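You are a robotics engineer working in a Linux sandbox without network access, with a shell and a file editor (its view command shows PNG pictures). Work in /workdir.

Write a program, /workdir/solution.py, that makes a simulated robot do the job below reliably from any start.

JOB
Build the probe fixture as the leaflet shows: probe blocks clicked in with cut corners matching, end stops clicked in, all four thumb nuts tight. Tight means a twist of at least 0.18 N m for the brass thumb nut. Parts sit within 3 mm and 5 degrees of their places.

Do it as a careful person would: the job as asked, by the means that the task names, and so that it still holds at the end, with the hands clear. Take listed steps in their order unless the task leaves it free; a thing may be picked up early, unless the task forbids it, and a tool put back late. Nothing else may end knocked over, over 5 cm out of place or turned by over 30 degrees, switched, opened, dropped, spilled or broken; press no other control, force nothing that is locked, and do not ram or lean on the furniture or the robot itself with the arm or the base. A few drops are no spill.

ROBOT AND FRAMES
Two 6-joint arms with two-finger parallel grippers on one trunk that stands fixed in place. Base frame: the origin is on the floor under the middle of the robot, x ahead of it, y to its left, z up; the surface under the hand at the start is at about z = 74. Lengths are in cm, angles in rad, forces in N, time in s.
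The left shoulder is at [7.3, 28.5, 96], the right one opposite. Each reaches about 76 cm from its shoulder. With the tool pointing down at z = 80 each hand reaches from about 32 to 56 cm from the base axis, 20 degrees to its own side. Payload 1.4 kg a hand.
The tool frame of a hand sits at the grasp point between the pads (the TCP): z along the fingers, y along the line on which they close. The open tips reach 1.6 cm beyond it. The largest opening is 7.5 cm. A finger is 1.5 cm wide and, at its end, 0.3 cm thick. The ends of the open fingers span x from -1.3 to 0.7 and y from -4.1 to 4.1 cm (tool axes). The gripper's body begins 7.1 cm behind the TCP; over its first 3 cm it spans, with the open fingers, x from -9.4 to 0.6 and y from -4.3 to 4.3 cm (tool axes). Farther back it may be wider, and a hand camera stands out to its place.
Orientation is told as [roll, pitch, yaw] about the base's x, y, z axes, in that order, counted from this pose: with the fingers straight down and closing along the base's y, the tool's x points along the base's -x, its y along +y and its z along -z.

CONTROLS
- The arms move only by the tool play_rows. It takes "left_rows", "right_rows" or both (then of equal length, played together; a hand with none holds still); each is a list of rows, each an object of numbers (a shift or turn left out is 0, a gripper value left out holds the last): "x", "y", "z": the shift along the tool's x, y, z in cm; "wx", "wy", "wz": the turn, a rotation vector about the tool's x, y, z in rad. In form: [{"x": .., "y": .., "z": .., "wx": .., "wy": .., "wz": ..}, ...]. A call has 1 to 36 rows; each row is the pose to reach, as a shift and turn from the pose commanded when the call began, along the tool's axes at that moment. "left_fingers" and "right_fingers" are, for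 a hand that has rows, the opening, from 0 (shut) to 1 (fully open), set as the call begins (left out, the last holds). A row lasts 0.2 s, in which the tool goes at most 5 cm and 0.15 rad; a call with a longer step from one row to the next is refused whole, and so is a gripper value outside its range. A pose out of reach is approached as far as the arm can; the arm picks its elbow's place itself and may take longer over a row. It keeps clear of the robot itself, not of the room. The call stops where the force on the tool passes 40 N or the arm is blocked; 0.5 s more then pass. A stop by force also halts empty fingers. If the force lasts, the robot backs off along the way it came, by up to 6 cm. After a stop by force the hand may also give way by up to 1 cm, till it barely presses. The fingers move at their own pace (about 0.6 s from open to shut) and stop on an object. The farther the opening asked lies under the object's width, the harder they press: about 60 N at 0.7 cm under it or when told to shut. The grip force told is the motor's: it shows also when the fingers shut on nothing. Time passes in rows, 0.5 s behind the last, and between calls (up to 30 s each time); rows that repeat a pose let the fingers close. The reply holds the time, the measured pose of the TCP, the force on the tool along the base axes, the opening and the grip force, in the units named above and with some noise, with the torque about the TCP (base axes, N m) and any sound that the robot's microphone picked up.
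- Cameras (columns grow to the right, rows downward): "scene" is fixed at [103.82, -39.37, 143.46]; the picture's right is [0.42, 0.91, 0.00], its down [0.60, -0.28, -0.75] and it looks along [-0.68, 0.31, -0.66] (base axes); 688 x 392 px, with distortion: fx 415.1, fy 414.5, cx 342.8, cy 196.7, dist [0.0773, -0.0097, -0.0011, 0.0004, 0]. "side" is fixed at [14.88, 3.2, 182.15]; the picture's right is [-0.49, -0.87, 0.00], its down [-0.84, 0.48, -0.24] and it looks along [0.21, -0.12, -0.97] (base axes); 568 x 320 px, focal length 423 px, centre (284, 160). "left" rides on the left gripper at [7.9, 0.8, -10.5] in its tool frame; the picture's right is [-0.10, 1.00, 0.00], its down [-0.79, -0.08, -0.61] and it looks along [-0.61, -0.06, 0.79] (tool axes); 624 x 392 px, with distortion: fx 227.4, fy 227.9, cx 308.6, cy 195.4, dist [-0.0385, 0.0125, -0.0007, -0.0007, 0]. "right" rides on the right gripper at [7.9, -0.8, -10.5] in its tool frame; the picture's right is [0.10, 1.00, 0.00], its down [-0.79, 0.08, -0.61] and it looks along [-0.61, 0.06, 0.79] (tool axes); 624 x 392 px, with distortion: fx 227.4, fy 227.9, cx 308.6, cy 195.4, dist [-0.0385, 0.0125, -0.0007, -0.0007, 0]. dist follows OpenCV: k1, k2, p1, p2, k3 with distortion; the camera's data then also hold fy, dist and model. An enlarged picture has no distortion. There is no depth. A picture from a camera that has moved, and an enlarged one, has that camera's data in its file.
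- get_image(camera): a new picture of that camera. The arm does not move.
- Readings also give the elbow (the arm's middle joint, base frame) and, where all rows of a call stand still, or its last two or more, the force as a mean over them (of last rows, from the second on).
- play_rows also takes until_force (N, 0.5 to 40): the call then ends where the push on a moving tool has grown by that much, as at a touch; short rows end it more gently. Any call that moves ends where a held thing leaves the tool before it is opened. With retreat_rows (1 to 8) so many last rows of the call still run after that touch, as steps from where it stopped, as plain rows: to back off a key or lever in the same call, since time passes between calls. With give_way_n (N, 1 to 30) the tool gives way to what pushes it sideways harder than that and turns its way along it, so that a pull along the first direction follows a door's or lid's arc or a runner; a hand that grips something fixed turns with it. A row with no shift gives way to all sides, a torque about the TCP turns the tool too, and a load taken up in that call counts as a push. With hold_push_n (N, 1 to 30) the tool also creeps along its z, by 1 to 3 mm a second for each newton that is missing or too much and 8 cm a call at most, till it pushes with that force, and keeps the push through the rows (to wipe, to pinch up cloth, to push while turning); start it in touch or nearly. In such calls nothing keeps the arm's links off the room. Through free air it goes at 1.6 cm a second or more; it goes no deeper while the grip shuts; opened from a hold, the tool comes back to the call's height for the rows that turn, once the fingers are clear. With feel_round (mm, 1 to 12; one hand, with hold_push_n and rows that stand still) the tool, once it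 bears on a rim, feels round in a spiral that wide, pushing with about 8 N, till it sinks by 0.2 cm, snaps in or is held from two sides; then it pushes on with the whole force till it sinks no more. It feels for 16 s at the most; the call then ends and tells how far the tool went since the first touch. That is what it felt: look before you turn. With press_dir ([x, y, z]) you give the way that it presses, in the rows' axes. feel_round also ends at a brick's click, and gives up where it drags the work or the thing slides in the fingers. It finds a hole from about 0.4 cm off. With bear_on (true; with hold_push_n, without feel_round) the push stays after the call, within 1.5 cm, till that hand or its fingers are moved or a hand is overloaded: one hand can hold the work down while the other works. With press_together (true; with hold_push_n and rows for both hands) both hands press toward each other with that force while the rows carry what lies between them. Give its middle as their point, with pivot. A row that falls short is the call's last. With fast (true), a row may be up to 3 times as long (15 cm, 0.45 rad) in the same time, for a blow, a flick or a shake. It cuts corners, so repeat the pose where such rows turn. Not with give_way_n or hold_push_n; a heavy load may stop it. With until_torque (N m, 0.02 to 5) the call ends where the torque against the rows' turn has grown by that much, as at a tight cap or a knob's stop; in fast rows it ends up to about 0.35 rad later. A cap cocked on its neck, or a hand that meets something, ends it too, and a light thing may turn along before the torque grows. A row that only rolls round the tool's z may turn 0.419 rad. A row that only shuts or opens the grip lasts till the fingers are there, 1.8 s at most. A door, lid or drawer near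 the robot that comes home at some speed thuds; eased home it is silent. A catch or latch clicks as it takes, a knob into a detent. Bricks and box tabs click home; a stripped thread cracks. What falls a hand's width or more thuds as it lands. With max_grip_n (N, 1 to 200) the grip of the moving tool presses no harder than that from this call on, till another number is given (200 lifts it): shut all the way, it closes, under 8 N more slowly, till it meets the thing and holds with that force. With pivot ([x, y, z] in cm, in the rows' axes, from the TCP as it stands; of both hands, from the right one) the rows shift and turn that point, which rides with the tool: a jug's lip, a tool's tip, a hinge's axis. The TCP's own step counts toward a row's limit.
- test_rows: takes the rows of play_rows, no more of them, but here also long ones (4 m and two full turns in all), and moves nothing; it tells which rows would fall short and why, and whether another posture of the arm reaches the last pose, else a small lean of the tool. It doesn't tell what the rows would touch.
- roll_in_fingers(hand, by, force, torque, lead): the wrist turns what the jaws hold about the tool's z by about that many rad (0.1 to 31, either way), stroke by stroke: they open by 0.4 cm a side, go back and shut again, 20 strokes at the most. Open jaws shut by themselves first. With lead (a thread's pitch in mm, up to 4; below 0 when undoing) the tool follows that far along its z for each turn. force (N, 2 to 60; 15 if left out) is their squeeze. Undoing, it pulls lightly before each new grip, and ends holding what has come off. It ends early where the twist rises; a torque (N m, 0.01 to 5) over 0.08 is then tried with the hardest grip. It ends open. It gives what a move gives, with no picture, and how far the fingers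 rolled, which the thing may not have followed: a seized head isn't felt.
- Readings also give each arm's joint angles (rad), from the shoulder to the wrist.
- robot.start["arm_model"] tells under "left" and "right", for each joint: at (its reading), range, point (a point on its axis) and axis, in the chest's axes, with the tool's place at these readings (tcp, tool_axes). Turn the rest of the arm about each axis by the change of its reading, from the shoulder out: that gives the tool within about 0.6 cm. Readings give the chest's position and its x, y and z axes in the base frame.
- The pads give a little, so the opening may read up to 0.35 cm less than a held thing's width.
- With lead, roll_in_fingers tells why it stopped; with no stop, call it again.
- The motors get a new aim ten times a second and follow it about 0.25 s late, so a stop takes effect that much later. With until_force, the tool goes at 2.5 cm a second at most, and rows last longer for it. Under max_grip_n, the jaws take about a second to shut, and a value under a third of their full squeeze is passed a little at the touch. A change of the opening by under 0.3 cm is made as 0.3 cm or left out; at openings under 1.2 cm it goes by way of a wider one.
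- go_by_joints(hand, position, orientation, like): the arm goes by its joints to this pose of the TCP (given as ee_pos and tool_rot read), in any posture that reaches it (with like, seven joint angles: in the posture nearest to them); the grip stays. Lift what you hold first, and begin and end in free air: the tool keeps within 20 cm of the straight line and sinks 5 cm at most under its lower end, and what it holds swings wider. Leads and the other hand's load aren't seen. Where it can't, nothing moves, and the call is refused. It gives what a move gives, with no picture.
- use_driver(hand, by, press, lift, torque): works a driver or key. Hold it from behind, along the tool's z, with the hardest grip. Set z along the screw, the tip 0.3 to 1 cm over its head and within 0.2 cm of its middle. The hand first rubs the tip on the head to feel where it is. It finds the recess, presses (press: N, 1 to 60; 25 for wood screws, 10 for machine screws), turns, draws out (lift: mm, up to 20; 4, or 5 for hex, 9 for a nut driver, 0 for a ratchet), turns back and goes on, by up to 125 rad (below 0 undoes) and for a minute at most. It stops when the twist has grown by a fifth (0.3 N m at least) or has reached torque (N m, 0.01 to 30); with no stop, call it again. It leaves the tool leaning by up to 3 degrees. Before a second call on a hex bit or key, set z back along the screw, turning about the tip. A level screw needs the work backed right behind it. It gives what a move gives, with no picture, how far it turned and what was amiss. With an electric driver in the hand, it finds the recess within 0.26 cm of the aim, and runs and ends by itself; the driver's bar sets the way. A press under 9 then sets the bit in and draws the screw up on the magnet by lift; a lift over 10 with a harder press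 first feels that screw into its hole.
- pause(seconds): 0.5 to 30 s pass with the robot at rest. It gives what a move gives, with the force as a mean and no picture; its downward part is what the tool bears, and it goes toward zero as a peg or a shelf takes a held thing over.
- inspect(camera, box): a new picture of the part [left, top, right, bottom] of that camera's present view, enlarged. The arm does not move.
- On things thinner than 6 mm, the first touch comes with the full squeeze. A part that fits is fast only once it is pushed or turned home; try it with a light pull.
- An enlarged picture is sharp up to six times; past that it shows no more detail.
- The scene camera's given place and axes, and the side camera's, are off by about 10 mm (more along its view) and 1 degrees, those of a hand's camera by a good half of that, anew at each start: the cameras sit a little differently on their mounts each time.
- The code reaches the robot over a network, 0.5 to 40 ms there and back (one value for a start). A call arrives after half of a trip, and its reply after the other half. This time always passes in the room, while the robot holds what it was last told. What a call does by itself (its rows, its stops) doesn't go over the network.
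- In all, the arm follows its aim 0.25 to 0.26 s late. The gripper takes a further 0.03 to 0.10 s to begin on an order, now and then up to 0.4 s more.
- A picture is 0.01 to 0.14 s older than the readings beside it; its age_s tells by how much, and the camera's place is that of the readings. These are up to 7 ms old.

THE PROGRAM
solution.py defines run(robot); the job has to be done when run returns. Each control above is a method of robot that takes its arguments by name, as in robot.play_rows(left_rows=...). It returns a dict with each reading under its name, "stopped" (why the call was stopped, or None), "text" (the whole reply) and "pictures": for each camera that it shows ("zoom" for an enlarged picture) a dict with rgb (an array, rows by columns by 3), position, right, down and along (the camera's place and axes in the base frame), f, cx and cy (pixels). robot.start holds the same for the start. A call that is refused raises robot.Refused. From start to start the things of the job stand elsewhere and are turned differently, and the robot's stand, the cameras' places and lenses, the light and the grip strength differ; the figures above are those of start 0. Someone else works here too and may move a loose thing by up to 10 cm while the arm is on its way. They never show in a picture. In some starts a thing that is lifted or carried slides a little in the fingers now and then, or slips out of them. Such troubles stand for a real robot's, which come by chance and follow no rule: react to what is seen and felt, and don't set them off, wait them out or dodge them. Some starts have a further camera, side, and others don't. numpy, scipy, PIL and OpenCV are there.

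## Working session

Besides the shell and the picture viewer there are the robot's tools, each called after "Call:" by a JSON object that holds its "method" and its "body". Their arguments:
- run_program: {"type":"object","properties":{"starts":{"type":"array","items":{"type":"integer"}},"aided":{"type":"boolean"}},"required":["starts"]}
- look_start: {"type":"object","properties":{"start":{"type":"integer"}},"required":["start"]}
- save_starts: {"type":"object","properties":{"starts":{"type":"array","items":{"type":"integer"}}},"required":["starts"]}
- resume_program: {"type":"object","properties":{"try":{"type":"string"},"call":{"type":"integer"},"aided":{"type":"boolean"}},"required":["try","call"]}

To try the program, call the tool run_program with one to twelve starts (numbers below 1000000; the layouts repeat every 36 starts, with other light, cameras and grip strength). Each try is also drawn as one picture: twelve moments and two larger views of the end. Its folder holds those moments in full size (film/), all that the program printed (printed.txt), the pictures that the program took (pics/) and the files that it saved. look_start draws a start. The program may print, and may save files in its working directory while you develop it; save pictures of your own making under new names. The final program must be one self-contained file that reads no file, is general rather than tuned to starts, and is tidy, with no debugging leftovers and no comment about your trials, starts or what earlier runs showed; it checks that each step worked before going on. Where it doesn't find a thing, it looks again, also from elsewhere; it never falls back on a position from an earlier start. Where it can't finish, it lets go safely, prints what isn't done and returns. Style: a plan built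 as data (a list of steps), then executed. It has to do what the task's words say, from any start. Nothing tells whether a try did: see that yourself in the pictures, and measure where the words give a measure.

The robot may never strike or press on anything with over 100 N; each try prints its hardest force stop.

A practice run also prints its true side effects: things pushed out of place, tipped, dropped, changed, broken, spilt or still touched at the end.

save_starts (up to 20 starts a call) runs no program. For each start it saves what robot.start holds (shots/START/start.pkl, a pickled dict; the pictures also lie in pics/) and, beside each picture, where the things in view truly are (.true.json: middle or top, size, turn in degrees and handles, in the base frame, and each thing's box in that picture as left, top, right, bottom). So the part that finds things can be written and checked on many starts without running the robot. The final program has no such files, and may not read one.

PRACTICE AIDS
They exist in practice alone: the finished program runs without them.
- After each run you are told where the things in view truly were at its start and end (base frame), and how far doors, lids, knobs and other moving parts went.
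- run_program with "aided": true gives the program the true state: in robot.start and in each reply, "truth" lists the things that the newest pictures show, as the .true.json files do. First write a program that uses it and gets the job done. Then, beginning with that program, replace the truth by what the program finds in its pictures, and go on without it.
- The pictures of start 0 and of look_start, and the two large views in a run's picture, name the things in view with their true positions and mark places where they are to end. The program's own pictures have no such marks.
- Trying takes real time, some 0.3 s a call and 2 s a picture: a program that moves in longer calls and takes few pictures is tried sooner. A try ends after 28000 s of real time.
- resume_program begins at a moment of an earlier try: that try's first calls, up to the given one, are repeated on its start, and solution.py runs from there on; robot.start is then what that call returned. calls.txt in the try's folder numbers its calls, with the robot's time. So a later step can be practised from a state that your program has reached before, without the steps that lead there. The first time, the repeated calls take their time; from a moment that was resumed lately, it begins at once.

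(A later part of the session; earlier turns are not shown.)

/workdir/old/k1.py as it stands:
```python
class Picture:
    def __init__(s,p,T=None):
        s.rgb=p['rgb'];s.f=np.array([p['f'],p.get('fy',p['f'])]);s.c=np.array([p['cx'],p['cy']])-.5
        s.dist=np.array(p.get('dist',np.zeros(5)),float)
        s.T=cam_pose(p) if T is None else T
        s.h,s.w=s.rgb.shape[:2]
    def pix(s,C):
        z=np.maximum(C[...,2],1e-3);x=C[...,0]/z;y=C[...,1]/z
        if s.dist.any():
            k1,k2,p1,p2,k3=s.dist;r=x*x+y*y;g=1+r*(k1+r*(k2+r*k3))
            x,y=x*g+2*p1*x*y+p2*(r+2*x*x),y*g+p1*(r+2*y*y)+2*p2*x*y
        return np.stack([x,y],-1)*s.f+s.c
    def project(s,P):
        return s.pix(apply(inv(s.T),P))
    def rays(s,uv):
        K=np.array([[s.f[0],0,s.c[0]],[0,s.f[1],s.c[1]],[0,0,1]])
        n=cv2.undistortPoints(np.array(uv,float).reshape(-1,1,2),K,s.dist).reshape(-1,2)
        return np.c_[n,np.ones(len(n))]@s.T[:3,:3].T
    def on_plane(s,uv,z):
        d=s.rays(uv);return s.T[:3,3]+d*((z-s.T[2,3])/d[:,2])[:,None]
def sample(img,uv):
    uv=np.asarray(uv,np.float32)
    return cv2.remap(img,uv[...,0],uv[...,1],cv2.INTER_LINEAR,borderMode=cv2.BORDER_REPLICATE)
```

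```bash
cd /workdir && ls && wc -l src/*.py && cat build.sh && cat lib.py && cat exp/k1.py
```

```text
__pycache__
build.sh
exp
lg
lib.py
mont.py
old
pics
pv.py
runs
shots
show.py
solution.py
src
start0
tmp
   176 src/a_geometry.py
    66 src/b_shapes.py
   274 src/c_vision.py
   357 src/d_arm.py
   102 src/e_room.py
   166 src/f_board.py
   313 src/g_parts.py
   321 src/h_cell.py
   156 src/i_grasps.py
   355 src/j_skills.py
    81 src/k_plan.py
  2367 total
#!/bin/bash
# build.sh [experiment files...]
cd /workdir; cat src/[a-z]_*.py "$@" > solution.py; python3 -m py_compile solution.py
"""offline helpers: exec(open('lib.py').read())"""
import glob,pickle,sys,os,json
for _f in sorted(glob.glob('/workdir/src/[a-z]_*.py')):exec(compile(open(_f).read(),_f,'exec'))
np.set_printoptions(precision=2,suppress=True,linewidth=200)
def log(*a):print(*a)
def records(d):
    f=open(d+'/rec.pkl','rb')
    while True:
        try:n,kw,r=pickle.load(f)
        except Exception:return
        yield n,kw,r
def decode(r):
    if isinstance(r,dict):r={**r,'pictures':{k:{**v,'rgb':cv2.imdecode(v['rgb'],1)} for k,v in r['pictures'].items()}}
    return r
def save(img,name='/workdir/tmp/a.png'):cv2.imwrite(name,np.ascontiguousarray(img[...,::-1]))
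def tile(imgs,cols,scale=1):
    imgs=[cv2.resize(i,None,fx=scale,fy=scale,interpolation=cv2.INTER_AREA if scale<1 else cv2.INTER_CUBIC) for i in imgs]
    h=max(i.shape[0] for i in imgs);w=max(i.shape[1] for i in imgs)
    out=np.zeros((h*((len(imgs)+cols-1)//cols),w*cols,3),np.uint8)
    for k,i in enumerate(imgs):out[k//cols*h:k//cols*h+i.shape[0],k%cols*w:k%cols*w+i.shape[1]]=i
    return out
def draw(img,pic,solids,col=(255,0,255),s=1):
    for so in solids:
        uv=(np.clip(pic.project(so),-3000,3000)+.5)*s-.5
        cv2.polylines(img,[cv2.convexHull((uv*16).astype(np.int32))],True,col,1,cv2.LINE_AA,4)
    return img
def label(img,t):
    cv2.putText(img,str(t),(4,16),0,.5,(0,0,0),3);cv2.putText(img,str(t),(4,16),0,.5,(255,255,0),1);return img
def unpack(d):return Picture(d,d['T'])
def tri(obs):
    A=np.zeros((3,3));b=np.zeros(3);L=[]
    for p,uv in obs:
        d=unit(p.rays(uv));P=np.eye(3)-np.outer(d,d);A+=P;b+=P@p.T[:3,3];L.append((P,p.T[:3,3]))
    X=np.linalg.solve(A,b);return X,round(max(norm(P@(X-o)) for P,o in L),3)
def solve_dims(obs,g0):
    """obs: list of (picture, [(expr, uv)])"""
    from scipy.optimize import least_squares
    names=list(g0);x0=list(g0.values())
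    for p,o in obs:
        X=np.array([eval(a,dict(g0)) for a,b in o],float);U=np.array([(np.array(b)-p.centre)/p.f for a,b in o])
        ok,r,t=cv2.solvePnP(X,U,np.eye(3),None,flags=cv2.SOLVEPNP_SQPNP);x0+=[*t.ravel(),*r.ravel()]
    def res(x):
        g=dict(zip(names,x));out=[]
        for k,(p,o) in enumerate(obs):
            c=apply(motion(x[len(names)+6*k:][:6]),[eval(a,g) for a,b in o]);out.append((c[:,:2]/c[:,2:]*p.f+p.centre-[b for a,b in o]).ravel())
        return np.concatenate(out)
    s=least_squares(res,x0,loss='soft_l1');print({n:round(float(v),2) for n,v in zip(names,s.x)},res(s.x).std().round(2))
def _kinds(): return BLOCKS + [SPRINGS, NUTS, STOPS]
def restore(path,robot=None):
    class U(pickle.Unpickler):
        def persistent_load(s, p):
            if p == 'robot': return robot
            return next(k for k in _kinds() if k.name == p[5:]) if p.startswith('kind:') else globals()[p[6:]]
    return U(open(path, 'rb')).load()
def unpack(d):
    p=Picture(d,d['T'])
    if 'hidden' in d:p.hidden=d['hidden']
    return p
def _kinds(): return BLOCKS + [SPRINGS, NUTS, STOPS, PLATES]
def pics_out(*a,**k):pass

def run(robot):
    robot = dev(robot)
    try:
        cell=Cell(robot);cell.survey();checkpoint(cell,0);out=[];rng=np.random.default_rng(1)
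        for kind in (BLOCKS[0],BLOCKS[2]):
          for part in cell.parts(kind):
            for k in range(7):
              try:
                if not part.sure:
                    part.keyed=True;cell.examine(part)
                az=rng.uniform(0,2*math.pi);el=rng.uniform(.3,.6);want=np.array([math.cos(az)*math.sqrt(1-el*el),math.sin(az)*math.sqrt(1-el*el),el])
                arm=cell.look_from(part.middle,part,(.28,.75),lambda way:-6*norm(way-want))
                pic=arm.look_at(part.middle)
                out.append((kind.name,part.T,packpic(pic,hidden=pic.hidden)))
              except Trouble as e:log('TROUBLE',e);break
        keep('out',out)
    except Exception: print(traceback.format_exc()[-1200:])
```

```bash
cd /workdir && cat src/g_parts.py
```

```text
# ---------------------------------------------------------------- the loose parts and how they lie

@dataclass(eq=False)
class Kind:
    """A kind of part.  Its frame has the origin under its middle and z up, as it is to be fitted."""
    name: str
    solids: list
    colours: list           # for each solid: its channel, or None if it doesn't show as a surface
    rounding: float         # radius of the main solid's edges
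    lookalikes: list        # turns about the main solid's middle that leave it looking the same
    symmetries: list        # turns about the main solid's middle that give the same part
    closings: tuple         # the tool's yaws, in the part's frame, at which the fingers can take it
    main: int = 1
    bore: float = 0.0       # radius of a hole along z
    count: int = 4
    grip: float = 200.0     # the hardest squeeze for it, N
    weight: float = 0.0     # N, where it matters to the arm
    blur: float = 0.15      # how far a picture may misplace it when it is in the fingers

    @property
    def colour(self):
        return self.colours[self.main]

    @property
    def middle(self):
        return (self.solids[self.main].min(0) + self.solids[self.main].max(0)) / 2

    @property
    def corners(self):
        return np.concatenate(self.solids)

    def points(self):
        """Its corners and some points of its faces."""
        return np.concatenate([self.corners] + [Hull.of(solid).points[::12] for solid in self.solids])

    @property
    def round(self):
        return len(self.symmetries) > 2

    def copies(self, T):
        """All poses in which the part is just as it is at T."""
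        return T @ np.array([about(self.middle, R) for R in self.symmetries])

    def attitudes(self):
        """Orientations, spread over all there are, in which the coloured solids look different."""
        shown = np.concatenate([s for s, c in zip(self.solids, self.colours) if c == self.colour]) - self.middle
        ways = sorted((w for w in itertools.product((0, 1, -1), repeat=3) if any(w)), key=lambda w: np.abs(w).sum())
        probes = unit(np.array(ways) + [0.3, 0.1, 0.2])
        turns, shapes = [], np.zeros((1, len(probes)))
        for way, yaw in itertools.product(ways, np.arange(24) * 15 * DEG):
            R = rot_z(yaw) @ turn_between(np.add(way, [1e-6, 0, 0]), UP)
            shape = (shown @ R.T @ probes.T).max(0)
            if np.abs(shapes - shape).max(1).min() > 0.12:
                turns.append(R)
                shapes = np.r_[shapes, shape[None]]
        return np.array(turns)


HALF_TURNS = [np.eye(3), rot_z(math.pi), rot_x(math.pi), rot_y(math.pi)]
ALL_ROUND = list(rot_z(np.arange(24) * 15 * DEG))
BLOCKS = [Kind(colour + " probe block", BLOCK, ["black", colour, None], 0.08, HALF_TURNS, HALF_TURNS[:1],
               (0, 90, 180, 270), count=1) for colour in ("green", "blue", "yellow", "red")]
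SPRINGS = Kind("spring", SPRING, ["wire"], 0.0, [np.eye(3)], ALL_ROUND + [rot_y(math.pi) @ R for R in ALL_ROUND], (0,), 0,
               grip=12, blur=0.25)
NUTS = Kind("thumb nut", NUT, ["brass", "brass"], 0.12, [np.eye(3), rot_x(math.pi)], ALL_ROUND, (0,), bore=0.42, grip=35)
STOPS = Kind("end stop", STOP, ["orange", "orange"], 0.08, [rot_x(k * math.pi / 2) for k in range(4)], HALF_TURNS[:2], (0, 90))
PLATES = Kind("floating plate", PLATE, [], 0.0, [], HALF_TURNS[:2], (90,), count=1, weight=1.5, blur=0.0)
WARM = [BLOCKS[2], NUTS, STOPS]     # kinds whose colours may be taken for one another
LOOKS = [BLOCKS[:1], BLOCKS[1:2], BLOCKS[3:], WARM, [SPRINGS]]
GROUNDS = ("tray", "base", PLATES.name)
LETTERING = box(1.6, 17, BOARD_TOP, BOARD_TOP, (-7.0, 0))
DECOYS = {"base": {"orange": BASE, "brass": BASE, "yellow": BASE[1:5],
                   "wire": BASE[1:] + [LETTERING] + [ring(0.7, BOARD_TOP, at) for at in DOTS]},
          "tray": {"wire": TRAY[1:]}, PLATES.name: {"wire": PLATE}}


@dataclass(eq=False)
class Part(Thing):
    kind: Kind = None
    keyed: bool = False     # whether a block's cut corners have been seen
    sure: bool = False      # whether its pose is known well enough to take it
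    failures: int = 0

    @property
    def middle(self):
        return apply(self.T, self.kind.middle)


def shrunk(solid, by):
    """A box or cylinder with its faces moved inward."""
    middle, half = (solid.min(0) + solid.max(0)) / 2, np.ptp(solid, axis=0) / 2
    return middle + (solid - middle) * (half - by) / half


def covered(pic, T, points, things):
    """Which of the points (in the frame T) the things hide from the picture's camera."""
    hidden = np.zeros(len(points), bool)
    sight = np.linspace(T[:3, 3], pic.T[:3, 3], 16)
    for thing in things:
        eye, local, line = (apply(inv(thing.T), p) for p in (pic.T[:3, 3], apply(T, points), sight))
        for solid in thing.solids:
            if norm(np.maximum(np.maximum(solid.min(0) - line, line - solid.max(0)), 0)).min() < 3.2:
                hidden |= Hull.of(solid).hides(eye, local)
    return hidden


def decoys(pic, kind, things, grow=0.0):
    """Mask of the known things that might be taken for a part of this kind."""
    mask = np.zeros_like(pic.hidden)
    for thing in sorted(things, key=lambda thing: (thing.name != "base", thing.name != PLATES.name)):
        if thing.name == PLATES.name:
            mask &= 1 - pic.paint(thing.placed()[:1])
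        solids = DECOYS[thing.name].get(kind.colour, []) if thing.name in DECOYS else thing.solids * thing.solid
        pic.paint([apply(thing.T, solid) for solid in solids], grow, mask)
    return mask


def part_contours(kind, things=()):
    """A function that gives the visible edges of a part of this kind, in the frame of its middle."""
    solids = [solid - kind.middle for solid in kind.solids]
    shown = [(solid, colour) for solid, colour in zip(solids, kind.colours) if colour]

    def contours(pic, T):
        eye, found = apply(inv(T), pic.T[:3, 3]), []
        for solid, colour in shown:
            rounding = kind.rounding if solid is solids[kind.main] else 0.0
            rim = outline(pic, T, shrunk(solid, rounding), colour.replace("black", "dark"), 4.0, rounding=rounding,
                          glossy=colour != "wire")
            edges = [rim]
            sharp = Hull.of(solid).edges[(Hull.of(solid).sides @ np.r_[eye, 1] > 0.2 * norm(eye)).all(1)]
            if len(sharp) and colour == kind.colour != "wire":
                edges.append(chain(pic, T, sharp[:, 0], sharp[:, 1], None, 6.0, max_reach=3))
            for edge in edges:
                drop = covered(pic, T, edge.points, things)
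                for other, other_colour in shown:
                    if other is not solid:
                        beyond = 6 * unit(edge.points - eye) * (other_colour == colour and edge is rim)
                        drop |= Hull.of(other).hides(eye, edge.points + beyond)
                found.append(edge.only(~drop))
        for z in (-kind.middle[2], kind.corners[:, 2].max() - kind.middle[2]):
            if kind.bore and (eye[2] - z) * np.sign(z) > 0.3 * norm(eye):
                found.append(outline(pic, T, ring(kind.bore, z - 0.05 * np.sign(z)), "dark", 3.0, max_reach=8))
        return found

    return contours


def agreement(kind, pics, T, things=(), colours=None):
    """For each picture: the area (cm^2) that shows the colours that the part at T would, and the area in view."""
    sums = np.zeros((len(pics), 2))
    for k, pic in enumerate(pics):
        eye = apply(inv(T), pic.T[:3, 3])
        for solid, colour in zip(kind.solids, kind.colours):
            if colour and colour in (colours or [colour]):
                hull = Hull.of(solid)
                area = hull.normals @ unit(eye - kind.middle)
                points, area = hull.points[area > 0], area[area > 0]
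                uv = pic.project(apply(T, points))
                seen = pic.inside(uv, 0) & (sample(pic.hidden, uv) == 0) & ~covered(pic, T, points, things)
                for other, other_colour in zip(kind.solids, kind.colours):
                    if other is not solid and other_colour:
                        seen &= ~Hull.of(other).hides(eye, points)
                sums[k] += (area * seen) @ sample(pic.channel(colour), uv), area @ seen
    return sums


def meeting_point(pics, rays, guess):
    """The point nearest to the cameras' rays (with the guess as a weak prior), and how far they miss it."""
    across = [np.eye(3) - np.outer(ray, ray) for ray in unit(rays)]
    A = sum(across) + np.diag([1e-4, 1e-4, 0.02])
    point = guess + np.linalg.solve(A, sum(P @ (pic.T[:3, 3] - guess) for P, pic in zip(across, pics)))
    return point, max(norm(P @ (pic.T[:3, 3] - point)) for P, pic in zip(across, pics))


def rough_poses(kind, pics, guess, things):
    """Poses (of the middle) for a part near the guess, those first whose outlines cover its colour best."""
    shown = [s - kind.middle for s, c in zip(kind.solids, kind.colours) if c == kind.colour]
    results, maps = [], []
    for pic in pics:
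        value = (pic.channel(kind.colour) - 0.5) * (pic.hidden == 0)
        value = np.where(decoys(pic, kind, things) > 0, np.minimum(value, 0), value).astype(np.float32)
        n = len(value) // 3
        small = Picture({"rgb": np.zeros((44, 44, 3), np.uint8), "f": pic.f / 3, "cx": 22, "cy": 22}, pic.T)
        maps.append((cv2.resize(value[:3 * n, :3 * n], (n, n), interpolation=cv2.INTER_AREA), small))
    for R in kind.attitudes:
        placed, rays, score = [guess + solid @ R.T for solid in shown], [], 0.0
        for pic, (value, small) in zip(pics, maps):
            match = cv2.matchTemplate(value, small.paint(placed).astype(np.float32), cv2.TM_CCORR)
            match = match * (3 / CLOSEUP_SCALE) ** 2
            away = (np.arange(len(match)) - (len(match) - 1) / 2) * 3 / CLOSEUP_SCALE
            _, best, _, (u, v) = cv2.minMaxLoc(match - 0.05 * (away ** 2 + away[:, None] ** 2))
            rays.append(pic.rays(pic.centre + away[[u, v]] * CLOSEUP_SCALE))
            score += best
        point, miss = meeting_point(pics, np.array(rays), guess)
        results.append((score - 2 * max(miss - 0.2, 0), pose(R, point)))
    return [T for _, T in sorted(results, key=lambda result: -result[0])]


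def resting_side(T):
    """The axis of the frame T (with its sign) that points most nearly up, and the angle that it leans by."""
    k = np.argmax(np.abs(T[2, :3]))
    return np.eye(3)[k] * np.sign(T[2, k]), math.acos(min(abs(T[2, k]), 1))


def levelled(T, up):
    """The pose T, tipped about its origin till its direction `up` is upright."""
    return pose(turn_between(T[:3, :3] @ up, UP) @ T[:3, :3], T[:3, 3])


def prior_of(T, across, upward, tilt, yaw):
    """Information, in the axes of T, for these deviations in the room's level and upright directions."""
    R = np.kron(np.eye(2), T[:3, :3])
    return R.T @ np.diag(1 / np.square([across, across, upward, tilt, tilt, yaw])) @ R


def resting_gap(kind, T, things):
    """How far the part at T floats over (above 0) or sinks into (below 0) the table and the things."""
    points = apply(T, kind.points)
    slabs = [Thing("", thing.solids[:1], thing.T) for thing in things if thing.name in GROUNDS]
    return min([points[:, 2].min()] + [slab.distance(points).min() for slab in slabs])


def find_pose(kind, pics, guess, things):
    """The pose of a part near the guess, from close-ups; also how well it matches, and its area score."""
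    to_middle, play = shift(*kind.middle), 0.12 * CLOSEUP_SCALE if len(pics) > 1 else 1e-3
    contours = part_contours(kind, [thing for thing in things if thing.name in GROUNDS])

    def judged(T, level, reaches):
        prior = prior_of(T, 0.6, 0.6, 0.002 if level else 0.1, 0.1)
        fit = fit_pose(pics, contours, T, prior, reaches, play=play)
        area, seen = agreement(kind, fit.pics, fit.T @ inv(to_middle), things).sum(0)
        misfit = max(abs(resting_gap(kind, fit.T @ inv(to_middle), things)) - 0.3, 0)
        return area - 0.4 * seen + 6 * fit.matched - 3 * misfit + (0.7 if level else 0), level, fit

    starts, sides = [], []
    for T in rough_poses(kind, pics, guess, things):
        side, lean = resting_side(T)
        side = tuple(side) if lean < 0.01 else "leaning"
        if sides.count(side) < (3 if side == "leaning" else 1 + (len(sides) < 4)):
            sides.append(side)
            starts.append((T, side != "leaning"))
    results = sorted((judged(T, level, (10, 6, 3)) for T, level in starts), key=lambda result: -result[0])
    results += [judged(fit.T, False, (8, 5, 3)) for _, level, fit in results[:2]]
    results.sort(key=lambda result: -result[0])
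    finalists = [next(r for r in results if r[1] == level) for level in (True, False)]
    score, level, fit = max((judged(fit.T @ pose(R), level, (4, 2.5)) for _, level, fit in finalists
                             for R in kind.lookalikes), key=lambda result: result[0])
    T = fit.T @ inv(to_middle)
    area, seen = agreement(kind, fit.pics, T, things, [kind.colour]).sum(0)
    return T, fit, score, area / max(seen, 1e-3)


def identify(kinds, pics, guess, things, least):
    """The part of one of these kinds that close-ups show near the guess, if they show one."""
    kind, (T, fit, score, fill) = max(((kind, find_pose(kind, pics, guess, things)) for kind in kinds), key=lambda r: r[1][2])
    gap, level = resting_gap(kind, T, things), resting_side(T)[1] < 0.01
    log("identify", kind.name, len(pics), apply(T, kind.middle), "up", T[2, :3], "yaw", round(yaw_of(T) / DEG), f"m {fit.matched:.2f} fill {fill:.2f} score {score:.1f} gap {gap:.2f}")
    pics_out(fit.pics, kind.name, [apply(T, s) for s in kind.solids])
    if fill < 0.45 or fit.matched < least or gap < (-0.55 if level else -0.8) or fit.count < 15:
        return None
    if level and gap < 0.6:
        way = pics[0].T[:3, 3] - guess if len(pics) == 1 else UP
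        T = shift(*(-gap * way / way[2])) @ T
    return Part(kind.name, kind.solids, T, kind=kind, sure=len(pics) > 1 and level and fit.matched > 0.6 and abs(gap) < 0.4)


def key_evidence(part, pic, things):
    """How much better a close-up fits a block as it is taken to lie than turned end for end.

    None if the block isn't there.
    """
    kind, scores, fills = part.kind, [], []
    for T in (part.T, part.T @ pose(rot_z(math.pi))):
        T, fit, fill = track(kind, pic, T, things, prior_of(T, 0.4, 0.15, 0.03, 0.05), 0.8)
        fills.append(fill)
        area, seen = agreement(kind, [pic], T, things, ["black"])[0]
        scores.append(area - 0.5 * seen + 6 * fit.matched)
        pics_out([pic], f"key {scores[-1]:.2f}", [apply(T, kind.solids[0])])
    return scores[0] - scores[1] if max(fills) > 0.45 else None


def track(kind, pic, T, things, prior, reach):
    """Refits a part's pose in one close-up, within `reach` of T.  Also tells how much of it shows its colour."""
    to_middle = shift(*kind.middle)
    value = ((pic.channel(kind.colour) - 0.5) * (pic.hidden == 0)).astype(np.float32)
    mask = pic.paint([apply(T, s) for s, colour in zip(kind.solids, kind.colours) if colour == kind.colour])
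    n = int(reach * CLOSEUP_SCALE)
    match = cv2.matchTemplate(np.pad(value, n), mask.astype(np.float32), cv2.TM_CCORR) / CLOSEUP_SCALE ** 2
    away = np.arange(-n, n + 1) / CLOSEUP_SCALE
    u, v = cv2.minMaxLoc(match - 0.3 * (away ** 2 + away[:, None] ** 2))[3]
    start = shift(*pic.T[:3, :2] @ away[[u, v]]) @ T @ to_middle
    fit = fit_pose([pic], part_contours(kind, things), start, prior, (7, 5, 3, 2.5, 2.5), centre=T @ to_middle)
    T = fit.T @ inv(to_middle)
    area, seen = agreement(kind, [pic], T, things, [kind.colour])[0]
    return T, fit, area / max(seen, 0.3)


def displacement(before, after, solids):
    """How far (cm) the solids' edges have shifted from one close-up to another that is cut out alike."""
    def edges(pic):
        grey = np.log(pic.channel("rgb") + 20)
        return np.sqrt(norm(np.concatenate([cv2.Sobel(grey, -1, *order) for order in ((1, 0), (0, 1))], -1)))

    n = int(0.7 * CLOSEUP_SCALE)
    mask = before.paint(solids, 3) & (1 - cv2.dilate(before.hidden, disc(3)))
    match = cv2.matchTemplate(edges(after), edges(before)[n:-n, n:-n], cv2.TM_CCOEFF_NORMED, mask=mask[n:-n, n:-n])
    _, likeness, _, place = cv2.minMaxLoc(np.nan_to_num(match))
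    log("displacement", np.subtract(place, n), round(likeness, 2))
    return norm(np.subtract(place, n)) / CLOSEUP_SCALE if likeness > 0.4 else np.inf
```

```bash
cd /workdir && cat src/b_shapes.py src/c_vision.py
```

```text
# ---------------------------------------------------------------- shapes of the kit and the gripper

TABLE_HEIGHT = 74.0
BOARD_TOP, SOCKET_TOP, POST_TOP = 1.8, 2.65, 5.9
BOARD = box(16.0, 23.0, BOARD_TOP - 0.6, BOARD_TOP)
DOTS = [(-3.3, -4.9), (-3.3, 4.9), (3.3, -4.9), (3.3, 4.9)]
SOCKETS = [(-3.3, -1.95), (-3.3, 1.95), (3.3, -1.95), (3.3, 1.95)]
POSTS = [(5.8, 9.2), (5.8, -9.2), (-5.8, 9.2), (-5.8, -9.2)]
BASE = ([box(16.0, 23.0, 0, BOARD_TOP)] + [keyed(2.55, 3.35, 0.62, BOARD_TOP, SOCKET_TOP, at) for at in SOCKETS]
        + [cylinder(0.4, BOARD_TOP, POST_TOP, at) for at in POSTS])

TRAY_TOP = 0.7
TRAY_COLUMNS = (-8.25, -2.75, 2.75, 8.25)
TRAY = ([box(22.6, 22.6, 0, TRAY_TOP)] + [box(2.9, 3.7, TRAY_TOP, 1.4, (8.25, y)) for y in TRAY_COLUMNS]
        + [box(2.4, 1.6, TRAY_TOP, 1.4, (2.5, y)) for y in TRAY_COLUMNS]
        + [cylinder(0.33, TRAY_TOP, 1.5, (x, y)) for x in (-8.25, -3.0) for y in TRAY_COLUMNS])

LEAFLET_LEAN = 30 * DEG
LEAFLET = box(1.0, 42.6, 0, 30.3, (0.2, 0))

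PLATE_TOP = 0.6
POCKETS = [(3.3, 5.25), (3.3, -5.25), (-3.3, 5.25), (-3.3, -5.25)]
PLATE = ([box(14.6, 21.4, 0, PLATE_TOP), box(1.35, 6.9, PLATE_TOP, 2.6)]
         + [box(2.06, 1.38, PLATE_TOP, 1.3, at) for at in POCKETS])

BLOCK = [keyed(2.04, 2.86, 0.48, 0, 0.75), box(2.6, 3.4, 0.75, 1.9), box(1.8, 3.1, 1.9, 3.0)]
SPRING = [cylinder(0.7, 0, 2.6)]
NUT = [cylinder(0.8, 0, 0.95), cylinder(1.28, 0.95, 2.0)]
STOP = [box(1.6, 0.9, 0, 0.7), box(2.1, 1.3, 0.7, 2.0)]

# A finger's sections from its end back: z, rear x, front x, thickness.
FINGER = np.array([[1.6, -0.8, 0.7, 0.28], [-1.0, -3.5, 0.65, 0.79], [-4.2, -7.5, 0.65, 2.15],
                   [-4.7, -9.55, 0.65, 2.25], [-7.1, -9.55, 0.65, 2.25]])
# The rim of a finger's end as its own camera sees it, from the outer face round to the rear edge.
FINGER_RIM = np.array([[0.62, 1.1, -1.7], [0.62, 0.79, -1.0], [0.68, 0.28, 1.6], [0.7, 0.0, 1.6],
                       [-0.58, 0.0, 1.6], [-1.6, 0.0, 0.5]])


def finger_solid(width, side, sections):
    return np.array([[x, side * (width / 2 + t), z] for z, rear, front, thick in sections
                     for x in (rear, front) for t in (0, thick)])


def gripper_solids(width):
    """Convex pieces of the gripper in the tool's frame."""
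    fingers = [finger_solid(width, side, FINGER[i:i + 2]) for side in (-1, 1) for i in range(len(FINGER) - 1)]
    return fingers + [box(10.4, max(8.8, width + 4.6), -9.0, -5.9, (-4.4, 0))]


@functools.lru_cache(maxsize=64)
def gripper_points(width):
    """Balls (places and radii, in the tool's frame) that stand for the gripper, its camera and the wrist."""
    balls = []
    for z in (1.6, 1.3, 1.0, 0.65, 0.3, -0.1, -0.6, -1.2, -1.9, -2.7, -3.7, -4.8, -6.0):
        rear, front, thick = (np.interp(-z, -FINGER[:, 0], column) for column in FINGER[:, 1:].T)
        radius = 0.0 if z > 0.5 else thick / 2
        xs = np.linspace(rear + radius, front - radius, int((front - rear) / max(0.35, 0.8 * thick)) + 2)
        balls += [(x, side * (width / 2 + t), z, radius) for x in xs for side in (-1, 1)
                  for t in {radius, thick - radius}]
    balls += [(x, y, -7.4, 1.5) for x in np.linspace(-8.4, -0.5, 5) for y in np.linspace(-3.4, 3.4, 5)]
    balls += [(-4.4, 0, z, radius) for z, radius in ((-11, 3.4), (-14, 3.6), (-17, 4.2), (-20.5, 4.4), (-24, 4.4))]
    balls += [(8.7, y, -11.4, 1.9) for y in (-0.8, 0.8)] + [(x, 0, -12.8, 1.9) for x in (0.5, 3.0, 5.5)]
    balls = np.array(balls)
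    return balls[:, :3], balls[:, 3] + 0.05 * np.maximum(0.5 - balls[:, 2], 0)

# ---------------------------------------------------------------- pictures and shape fitting

def sample(image, uv):
    uv = np.asarray(uv, np.float32)
    grid = uv[None] if uv.ndim == 2 else uv
    out = cv2.remap(image, grid[..., 0], grid[..., 1], cv2.INTER_LINEAR, borderMode=cv2.BORDER_REPLICATE)
    return out[0] if uv.ndim == 2 else out


def camera_pose(data):
    u, _, v = np.linalg.svd(np.array([data["right"], data["down"], data["along"]], float).T)
    return pose(u @ v, data["position"])


def straightened(data):
    """A camera's picture without the distortion of its lens."""
    K = np.array([[data["f"], 0, data["cx"] - 0.5], [0, data["f"], data["cy"] - 0.5], [0, 0, 1]])
    return {**data, "rgb": cv2.undistort(data["rgb"], K, np.array(data.get("dist", np.zeros(5)), float))}


def disc(radius):
    size = 2 * max(int(round(radius)), 0) + 1
    return cv2.getStructuringElement(cv2.MORPH_ELLIPSE, (size, size))


class Picture:
    """An undistorted picture, its camera's pose T, and the pixels that the gripper hides."""

    def __init__(self, data, T):
        self.rgb, self.T = data["rgb"], T
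        self.f, self.centre = data["f"], np.array([data["cx"], data["cy"]]) - 0.5
        self.size = np.array(self.rgb.shape[1::-1])
        self.hidden = np.zeros(self.rgb.shape[:2], np.uint8)
        self.explained = self.hidden.copy()
        self.channels = {}

    def project(self, points):
        c = apply(inv(self.T), points)
        return c[..., :2] / np.maximum(c[..., 2:], 0.5) * self.f + self.centre

    def depth(self, points):
        return apply(inv(self.T), points)[..., 2]

    def rays(self, uv):
        xy = (np.asarray(uv, float) - self.centre) / self.f
        return np.concatenate([xy, np.ones_like(xy[..., :1])], -1) @ self.T[:3, :3].T

    def on_plane(self, uv, z):
        d = self.rays(uv)
        return self.T[:3, 3] + d * ((z - self.T[2, 3]) / np.minimum(d[..., 2:], -1e-3))

    def inside(self, uv, border=2):
        return ((uv > border) & (uv < self.size - 1 - border)).all(-1)

    def paint(self, solids, grow=0.0, mask=None):
        """Mask of the outlines of convex solids, grown by so many pixels."""
        mask = np.zeros_like(self.hidden) if mask is None else mask
        for solid in solids:
            solid = solid[self.depth(solid) > 1.0]
            if len(solid) > 2:
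                hull = cv2.convexHull((np.clip(self.project(solid), -6000, 6000) * 8).astype(np.int32))
                cv2.fillConvexPoly(mask, hull, 1, cv2.LINE_8, 3)
                if grow >= 0.5:
                    cv2.polylines(mask, [hull], True, 1, int(2 * grow), cv2.LINE_8, 3)
        return mask

    def closeup(self, point, span):
        """The square of this width around a point, seen head-on at a fixed number of pixels to the cm."""
        way = point - self.T[:3, 3]
        T = pose(turn_between(self.T[:3, 2], way) @ self.T[:3, :3], self.T[:3, 3])
        n, f = int(span * CLOSEUP_SCALE), CLOSEUP_SCALE * max(norm(way), 5.0)
        crop = Picture({"rgb": np.zeros((n, n, 3), np.uint8), "f": f, "cx": n / 2, "cy": n / 2}, T)
        uv = self.project(T[:3, 3] + 20 * crop.rays(np.stack(np.meshgrid(np.arange(n), np.arange(n)), -1)))
        crop.rgb = sample(cv2.GaussianBlur(self.rgb, (0, 0), max(0.35 * self.f / f, 0.1)), uv)
        crop.hidden = sample(self.hidden, uv) | ~self.inside(uv, 0)
        return crop

    def moved(self, pixels):
        """The same picture with its optical centre shifted."""
        twin = copy.copy(self)
        twin.centre = self.centre + pixels
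        return twin

    def channel(self, name):
        """A picture that is about 1 on things of the named colour and 0 elsewhere."""
        if name not in self.channels:
            if name == "rgb":
                self.channels[name] = cv2.GaussianBlur(self.rgb.astype(np.float32), (0, 0), 0.7)
            else:
                r, g, b = cv2.split(self.channel("rgb"))
                self.channels[name] = CHANNELS[name](r, g, b, np.maximum(np.maximum(r, g), b)).astype(np.float32)
        return self.channels[name]


CLOSEUP_SCALE = 30


def ramp(x, low, high):
    return np.clip((x - low) / (high - low), 0, 1)


def wiry(r, g, b, v, scale=CLOSEUP_SCALE):
    """High where a picture with so many pixels to the cm is dense with thin lines."""
    grey = (r + g + b) / 3
    high, low = (cv2.morphologyEx(grey, op, disc(0.17 * scale)) for op in (cv2.MORPH_CLOSE, cv2.MORPH_OPEN))
    contrast = (high - low) / (high + 40)
    usual = cv2.dilate(cv2.GaussianBlur(contrast, (0, 0), 0.2 * scale), np.ones((int(1.4 * scale),) * 2))
    lines = ramp(contrast / np.clip(0.6 * usual, 0.1, 0.3), 0.42, 1.0)
    lines = cv2.morphologyEx(cv2.morphologyEx(lines, cv2.MORPH_CLOSE, disc(0.3 * scale)), cv2.MORPH_OPEN, disc(0.2 * scale))
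    return cv2.GaussianBlur(lines, (0, 0), 0.04 * scale)


def blackish(r, g, b, v):
    """High where the picture is grey and much darker than the things around."""
    return ramp(v / (cv2.blur(cv2.dilate(v, np.ones((15, 15))), (61, 61)) + 10), 0.5, 0.22) \
        * ramp((v - np.minimum(np.minimum(r, g), b)) / (v + 20), 0.4, 0.25)


CHANNELS = {
    "board": lambda r, g, b, v: ramp((r - b) / (v + 20), 0.03, 0.33) * ramp((r - g) / (v + 20), 0.03, 0.14),
    "orange": lambda r, g, b, v: ramp((r - b) / (v + 20), 0.10, 0.45) * ramp((g - b) / (v + 20), 0.04, 0.11)
    * ramp((r + 50 * ramp(r, 232, 252) - g) / (v + 20), 0.08, 0.22),
    "red": lambda r, g, b, v: ramp((r - g) / (v + 20), 0.10, 0.40) * ramp((g - b) / (v + 20), 0.14, 0.07),
    "green": lambda r, g, b, v: ramp((g - np.maximum(r, b * 0.9)) / (v + 20), 0.07, 0.24),
    "blue": lambda r, g, b, v: ramp((b - (r + g) / 2) / (v + 20), 0.14, 0.34),
    "yellow": lambda r, g, b, v: ramp((g - b) / (v + 20), 0.07, 0.32) * ramp((g - r) / (v + 20), 0.14, 0.04)
    * ramp((g - b + 3) / (np.abs(r - b) + 6), 0.42, 0.55),
    "light": lambda r, g, b, v: np.minimum(np.minimum(r, g), b) / 120,
    "dark": lambda r, g, b, v: -np.log(v + 15) * 1.5,
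    "brass": lambda r, g, b, v: np.maximum(
        ramp((r - b) / (v + 20), 0.12, 0.40) * ramp((g - b) / (np.abs(r - b) + 6), 0.25, 0.45),
        ramp(g, 225, 248) * (0.5 + ramp(r - b, 5, 40) / 2)),
    "wire": wiry,
    "distant wire": functools.partial(wiry, scale=17),
    "black": blackish,
}


@dataclass
class Contour:
    """Points on a model edge with their directions; the named channel is high on their inner side."""
    points: np.ndarray
    directions: np.ndarray
    channel: str = None
    rounding: float = 0.0
    max_reach: float = 1e3
    least: float = 0.2
    glossy: bool = False    # whether glare may turn the inner side white

    def only(self, keep, **changes):
        return replace(self, points=self.points[keep], directions=self.directions[keep], **changes)


def outline(pic, T, solid, channel, step=5.0, **options):
    """The contour of a convex solid (given in the frame T) as the picture's camera sees it."""
    rays = unit(apply(inv(pic.T) @ T, solid))
    c = rays @ turn_between(UP, rays.sum(0))
    xy = c[:, :2] / np.maximum(c[:, 2:], 0.02) * 1000
    i = cv2.convexHull(xy.astype(np.float32), returnPoints=False, clockwise=False)[:, 0]
    return chain(pic, T, solid[i], solid[np.roll(i, -1)], channel, step, **options)


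def chain(pic, T, starts, ends, channel, step=5.0, **options):
    """The contour along straight pieces."""
    depth = np.maximum(pic.depth(apply(T, (starts + ends) / 2)), 8.0)
    length = norm(ends - starts) * pic.f / depth + 1e-9
    total = np.r_[0, np.cumsum(length)]
    n = int(np.clip(total[-1] / step, 14, 300))
    t = (np.arange(n) + 0.5) * total[-1] / n
    k = np.searchsorted(total, t) - 1
    along = ends[k] - starts[k]
    return Contour(starts[k] + along * ((t - total[k]) / length[k])[:, None], unit(along), channel, **options)


def peak(profile, weight):
    """Index (with fraction) and height of each row's weighted maximum."""
    k = np.argmax((profile * weight)[:, 1:-1], 1) + 1
    rows = np.arange(len(k))
    a, b, c = profile[rows, k - 1], profile[rows, k], profile[rows, k + 1]
    return k + np.clip(0.5 * (a - c) / np.minimum(a - 2 * b + c, -1e-6), -1, 1), b


def find_edges(pic, T, contour, reach, hidden):
    """Seeks the picture's edges across a contour: points, normals, places found, seen, found."""
    world = apply(T, contour.points)
    uv, depth = pic.project(world), pic.depth(world)
    tangent = unit(pic.project(world + 0.01 * contour.directions @ T[:3, :3].T) - uv)
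    normal = np.c_[tangent[:, 1], -tangent[:, 0]]
    bulge = normal * (contour.rounding * pic.f / np.maximum(depth, 1))[:, None]
    uv = uv + bulge
    pace = max(0.5, reach / 12)

    def profile(image, at, offsets):
        grid = at[:, None] + normal[:, None] * offsets[None, :, None]
        return sum(sample(image, grid + tangent[:, None] * k) for k in (-1.5, 0, 1.5)) / 3

    def colour_edge(at, offsets, weight):
        p = profile(pic.channel("rgb"), at, np.r_[offsets[0] - 0.5, offsets, offsets[-1] + 0.5])
        k, height = peak(norm(p[:, 2:] - p[:, :-2]), weight)
        return at + normal * (offsets[0] + 0.5 * k)[:, None], height

    if contour.channel:
        offsets = np.arange(-reach - 4 * pace, reach + 4.01 * pace, pace)
        p = profile(pic.channel(contour.channel), uv, offsets)
        fall = (p[:, :-6] + p[:, 1:-5] - p[:, 5:-1] - p[:, 6:]) / 2
        if contour.glossy:
            p = profile(pic.channel("rgb"), uv, offsets)
            glare = ramp(p[:, :-6].min(-1), 150, 220) * ramp((p[:, 1:-5] - p[:, 5:-1]).max(-1), 5, 40)
            fall = np.maximum(fall, 0.7 * glare)
        offsets = offsets[3:-3]
        k, height = peak(fall, 1 - 0.35 * (offsets / reach) ** 2)
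        edge, found = uv + normal * (offsets[0] + pace * k)[:, None], height > contour.least
        if reach < 6 and contour.channel != "wire":
            offsets = np.arange(-2, 2.01, 0.5)
            edge = colour_edge(edge, offsets, 1 - 0.12 * offsets ** 2)[0]
    else:
        offsets = np.arange(-reach - 0.5, reach + 0.51, 0.5)
        edge, height = colour_edge(uv, offsets, 1 - 0.3 * (offsets / reach) ** 2)
        found = height > 5
    seen = pic.inside(uv) & (depth > 4) & (sample(hidden, uv) == 0)
    return contour.points, normal, edge - bulge, seen, seen & found & pic.inside(edge) & (sample(hidden, edge) == 0)


@dataclass
class Fit:
    T: np.ndarray
    information: np.ndarray
    matched: float
    count: int
    pics: list


def fit_pose(pics, contours, T, spread, reaches, hidden=None, centre=None, play=1e-3):
    """Moves the pose T till the model's contours lie on the pictures' edges.

    spread holds the prior's deviations about `centre` (T if left out) in the model's axes, or its
    information matrix; reaches the search distances in pixels, one a round.  Each picture may
    shift by about `play` pixels.
    """
    centre = T if centre is None else centre
    prior = np.eye(6 + 2 * len(pics)) / play ** 2
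    prior[:6, :6] = np.diag(1 / np.square(spread)) if np.ndim(spread) == 1 else spread
    hidden = hidden or [pic.hidden for pic in pics]
    shifts = np.zeros((len(pics), 2))
    for reach in reaches:
        edges, seen = [], 0
        for k, (pic, mask) in enumerate(zip(pics, hidden)):
            found_here = [(np.zeros((0, 3)), np.zeros((0, 2)), np.zeros((0, 2)))]
            for contour in contours(pic, T):
                if reach <= contour.max_reach and len(contour.points):
                    points, normal, edge, visible, found = find_edges(pic.moved(shifts[k]), T, contour, reach, mask)
                    found_here.append((points[found], normal[found], edge[found]))
                    seen += visible.sum() if contour.channel else found.sum()
            edges.append([np.concatenate(column) for column in zip(*found_here)])
        if sum(len(e[0]) for e in edges) < 8:
            return Fit(T, np.zeros((6, 6)), 0.0, 0, pics)
        for scale in (reach / 2, reach / 4, reach / 5):
            rows, errors = [], []
            for k, (pic, (points, normal, edge)) in enumerate(zip(pics, edges)):
                M = inv(pic.T) @ T
                c = apply(M, points)
                xy = c[:, :2] / c[:, 2:]
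                errors.append(((xy * pic.f + pic.centre + shifts[k] - edge) * normal).sum(1))
                slope = (np.c_[normal, -(normal * xy).sum(1)] * pic.f / c[:, 2:]) @ M[:3, :3]
                rows.append(np.c_[slope, np.cross(points, slope), np.kron(np.eye(len(pics))[k], normal)])
            J, error, scale = np.concatenate(rows), np.concatenate(errors), max(scale, 0.6)
            weight = 1 / (1 + (error / scale) ** 2) ** 2 / (1.5 * scale) ** 2
            information = (J.T * weight) @ J
            state = np.r_[six(inv(centre) @ T), shifts.ravel()]
            step = np.linalg.solve(information + prior, -J.T @ (weight * error) - prior @ state)
            T, shifts = T @ motion(step[:6]), shifts + step[6:].reshape(-1, 2)
    count = int((np.abs(error + J @ step) < 1.3).sum())
    return Fit(T, information[:6, :6], count / max(seen, 1), count, [pic.moved(s) for pic, s in zip(pics, shifts)])
```

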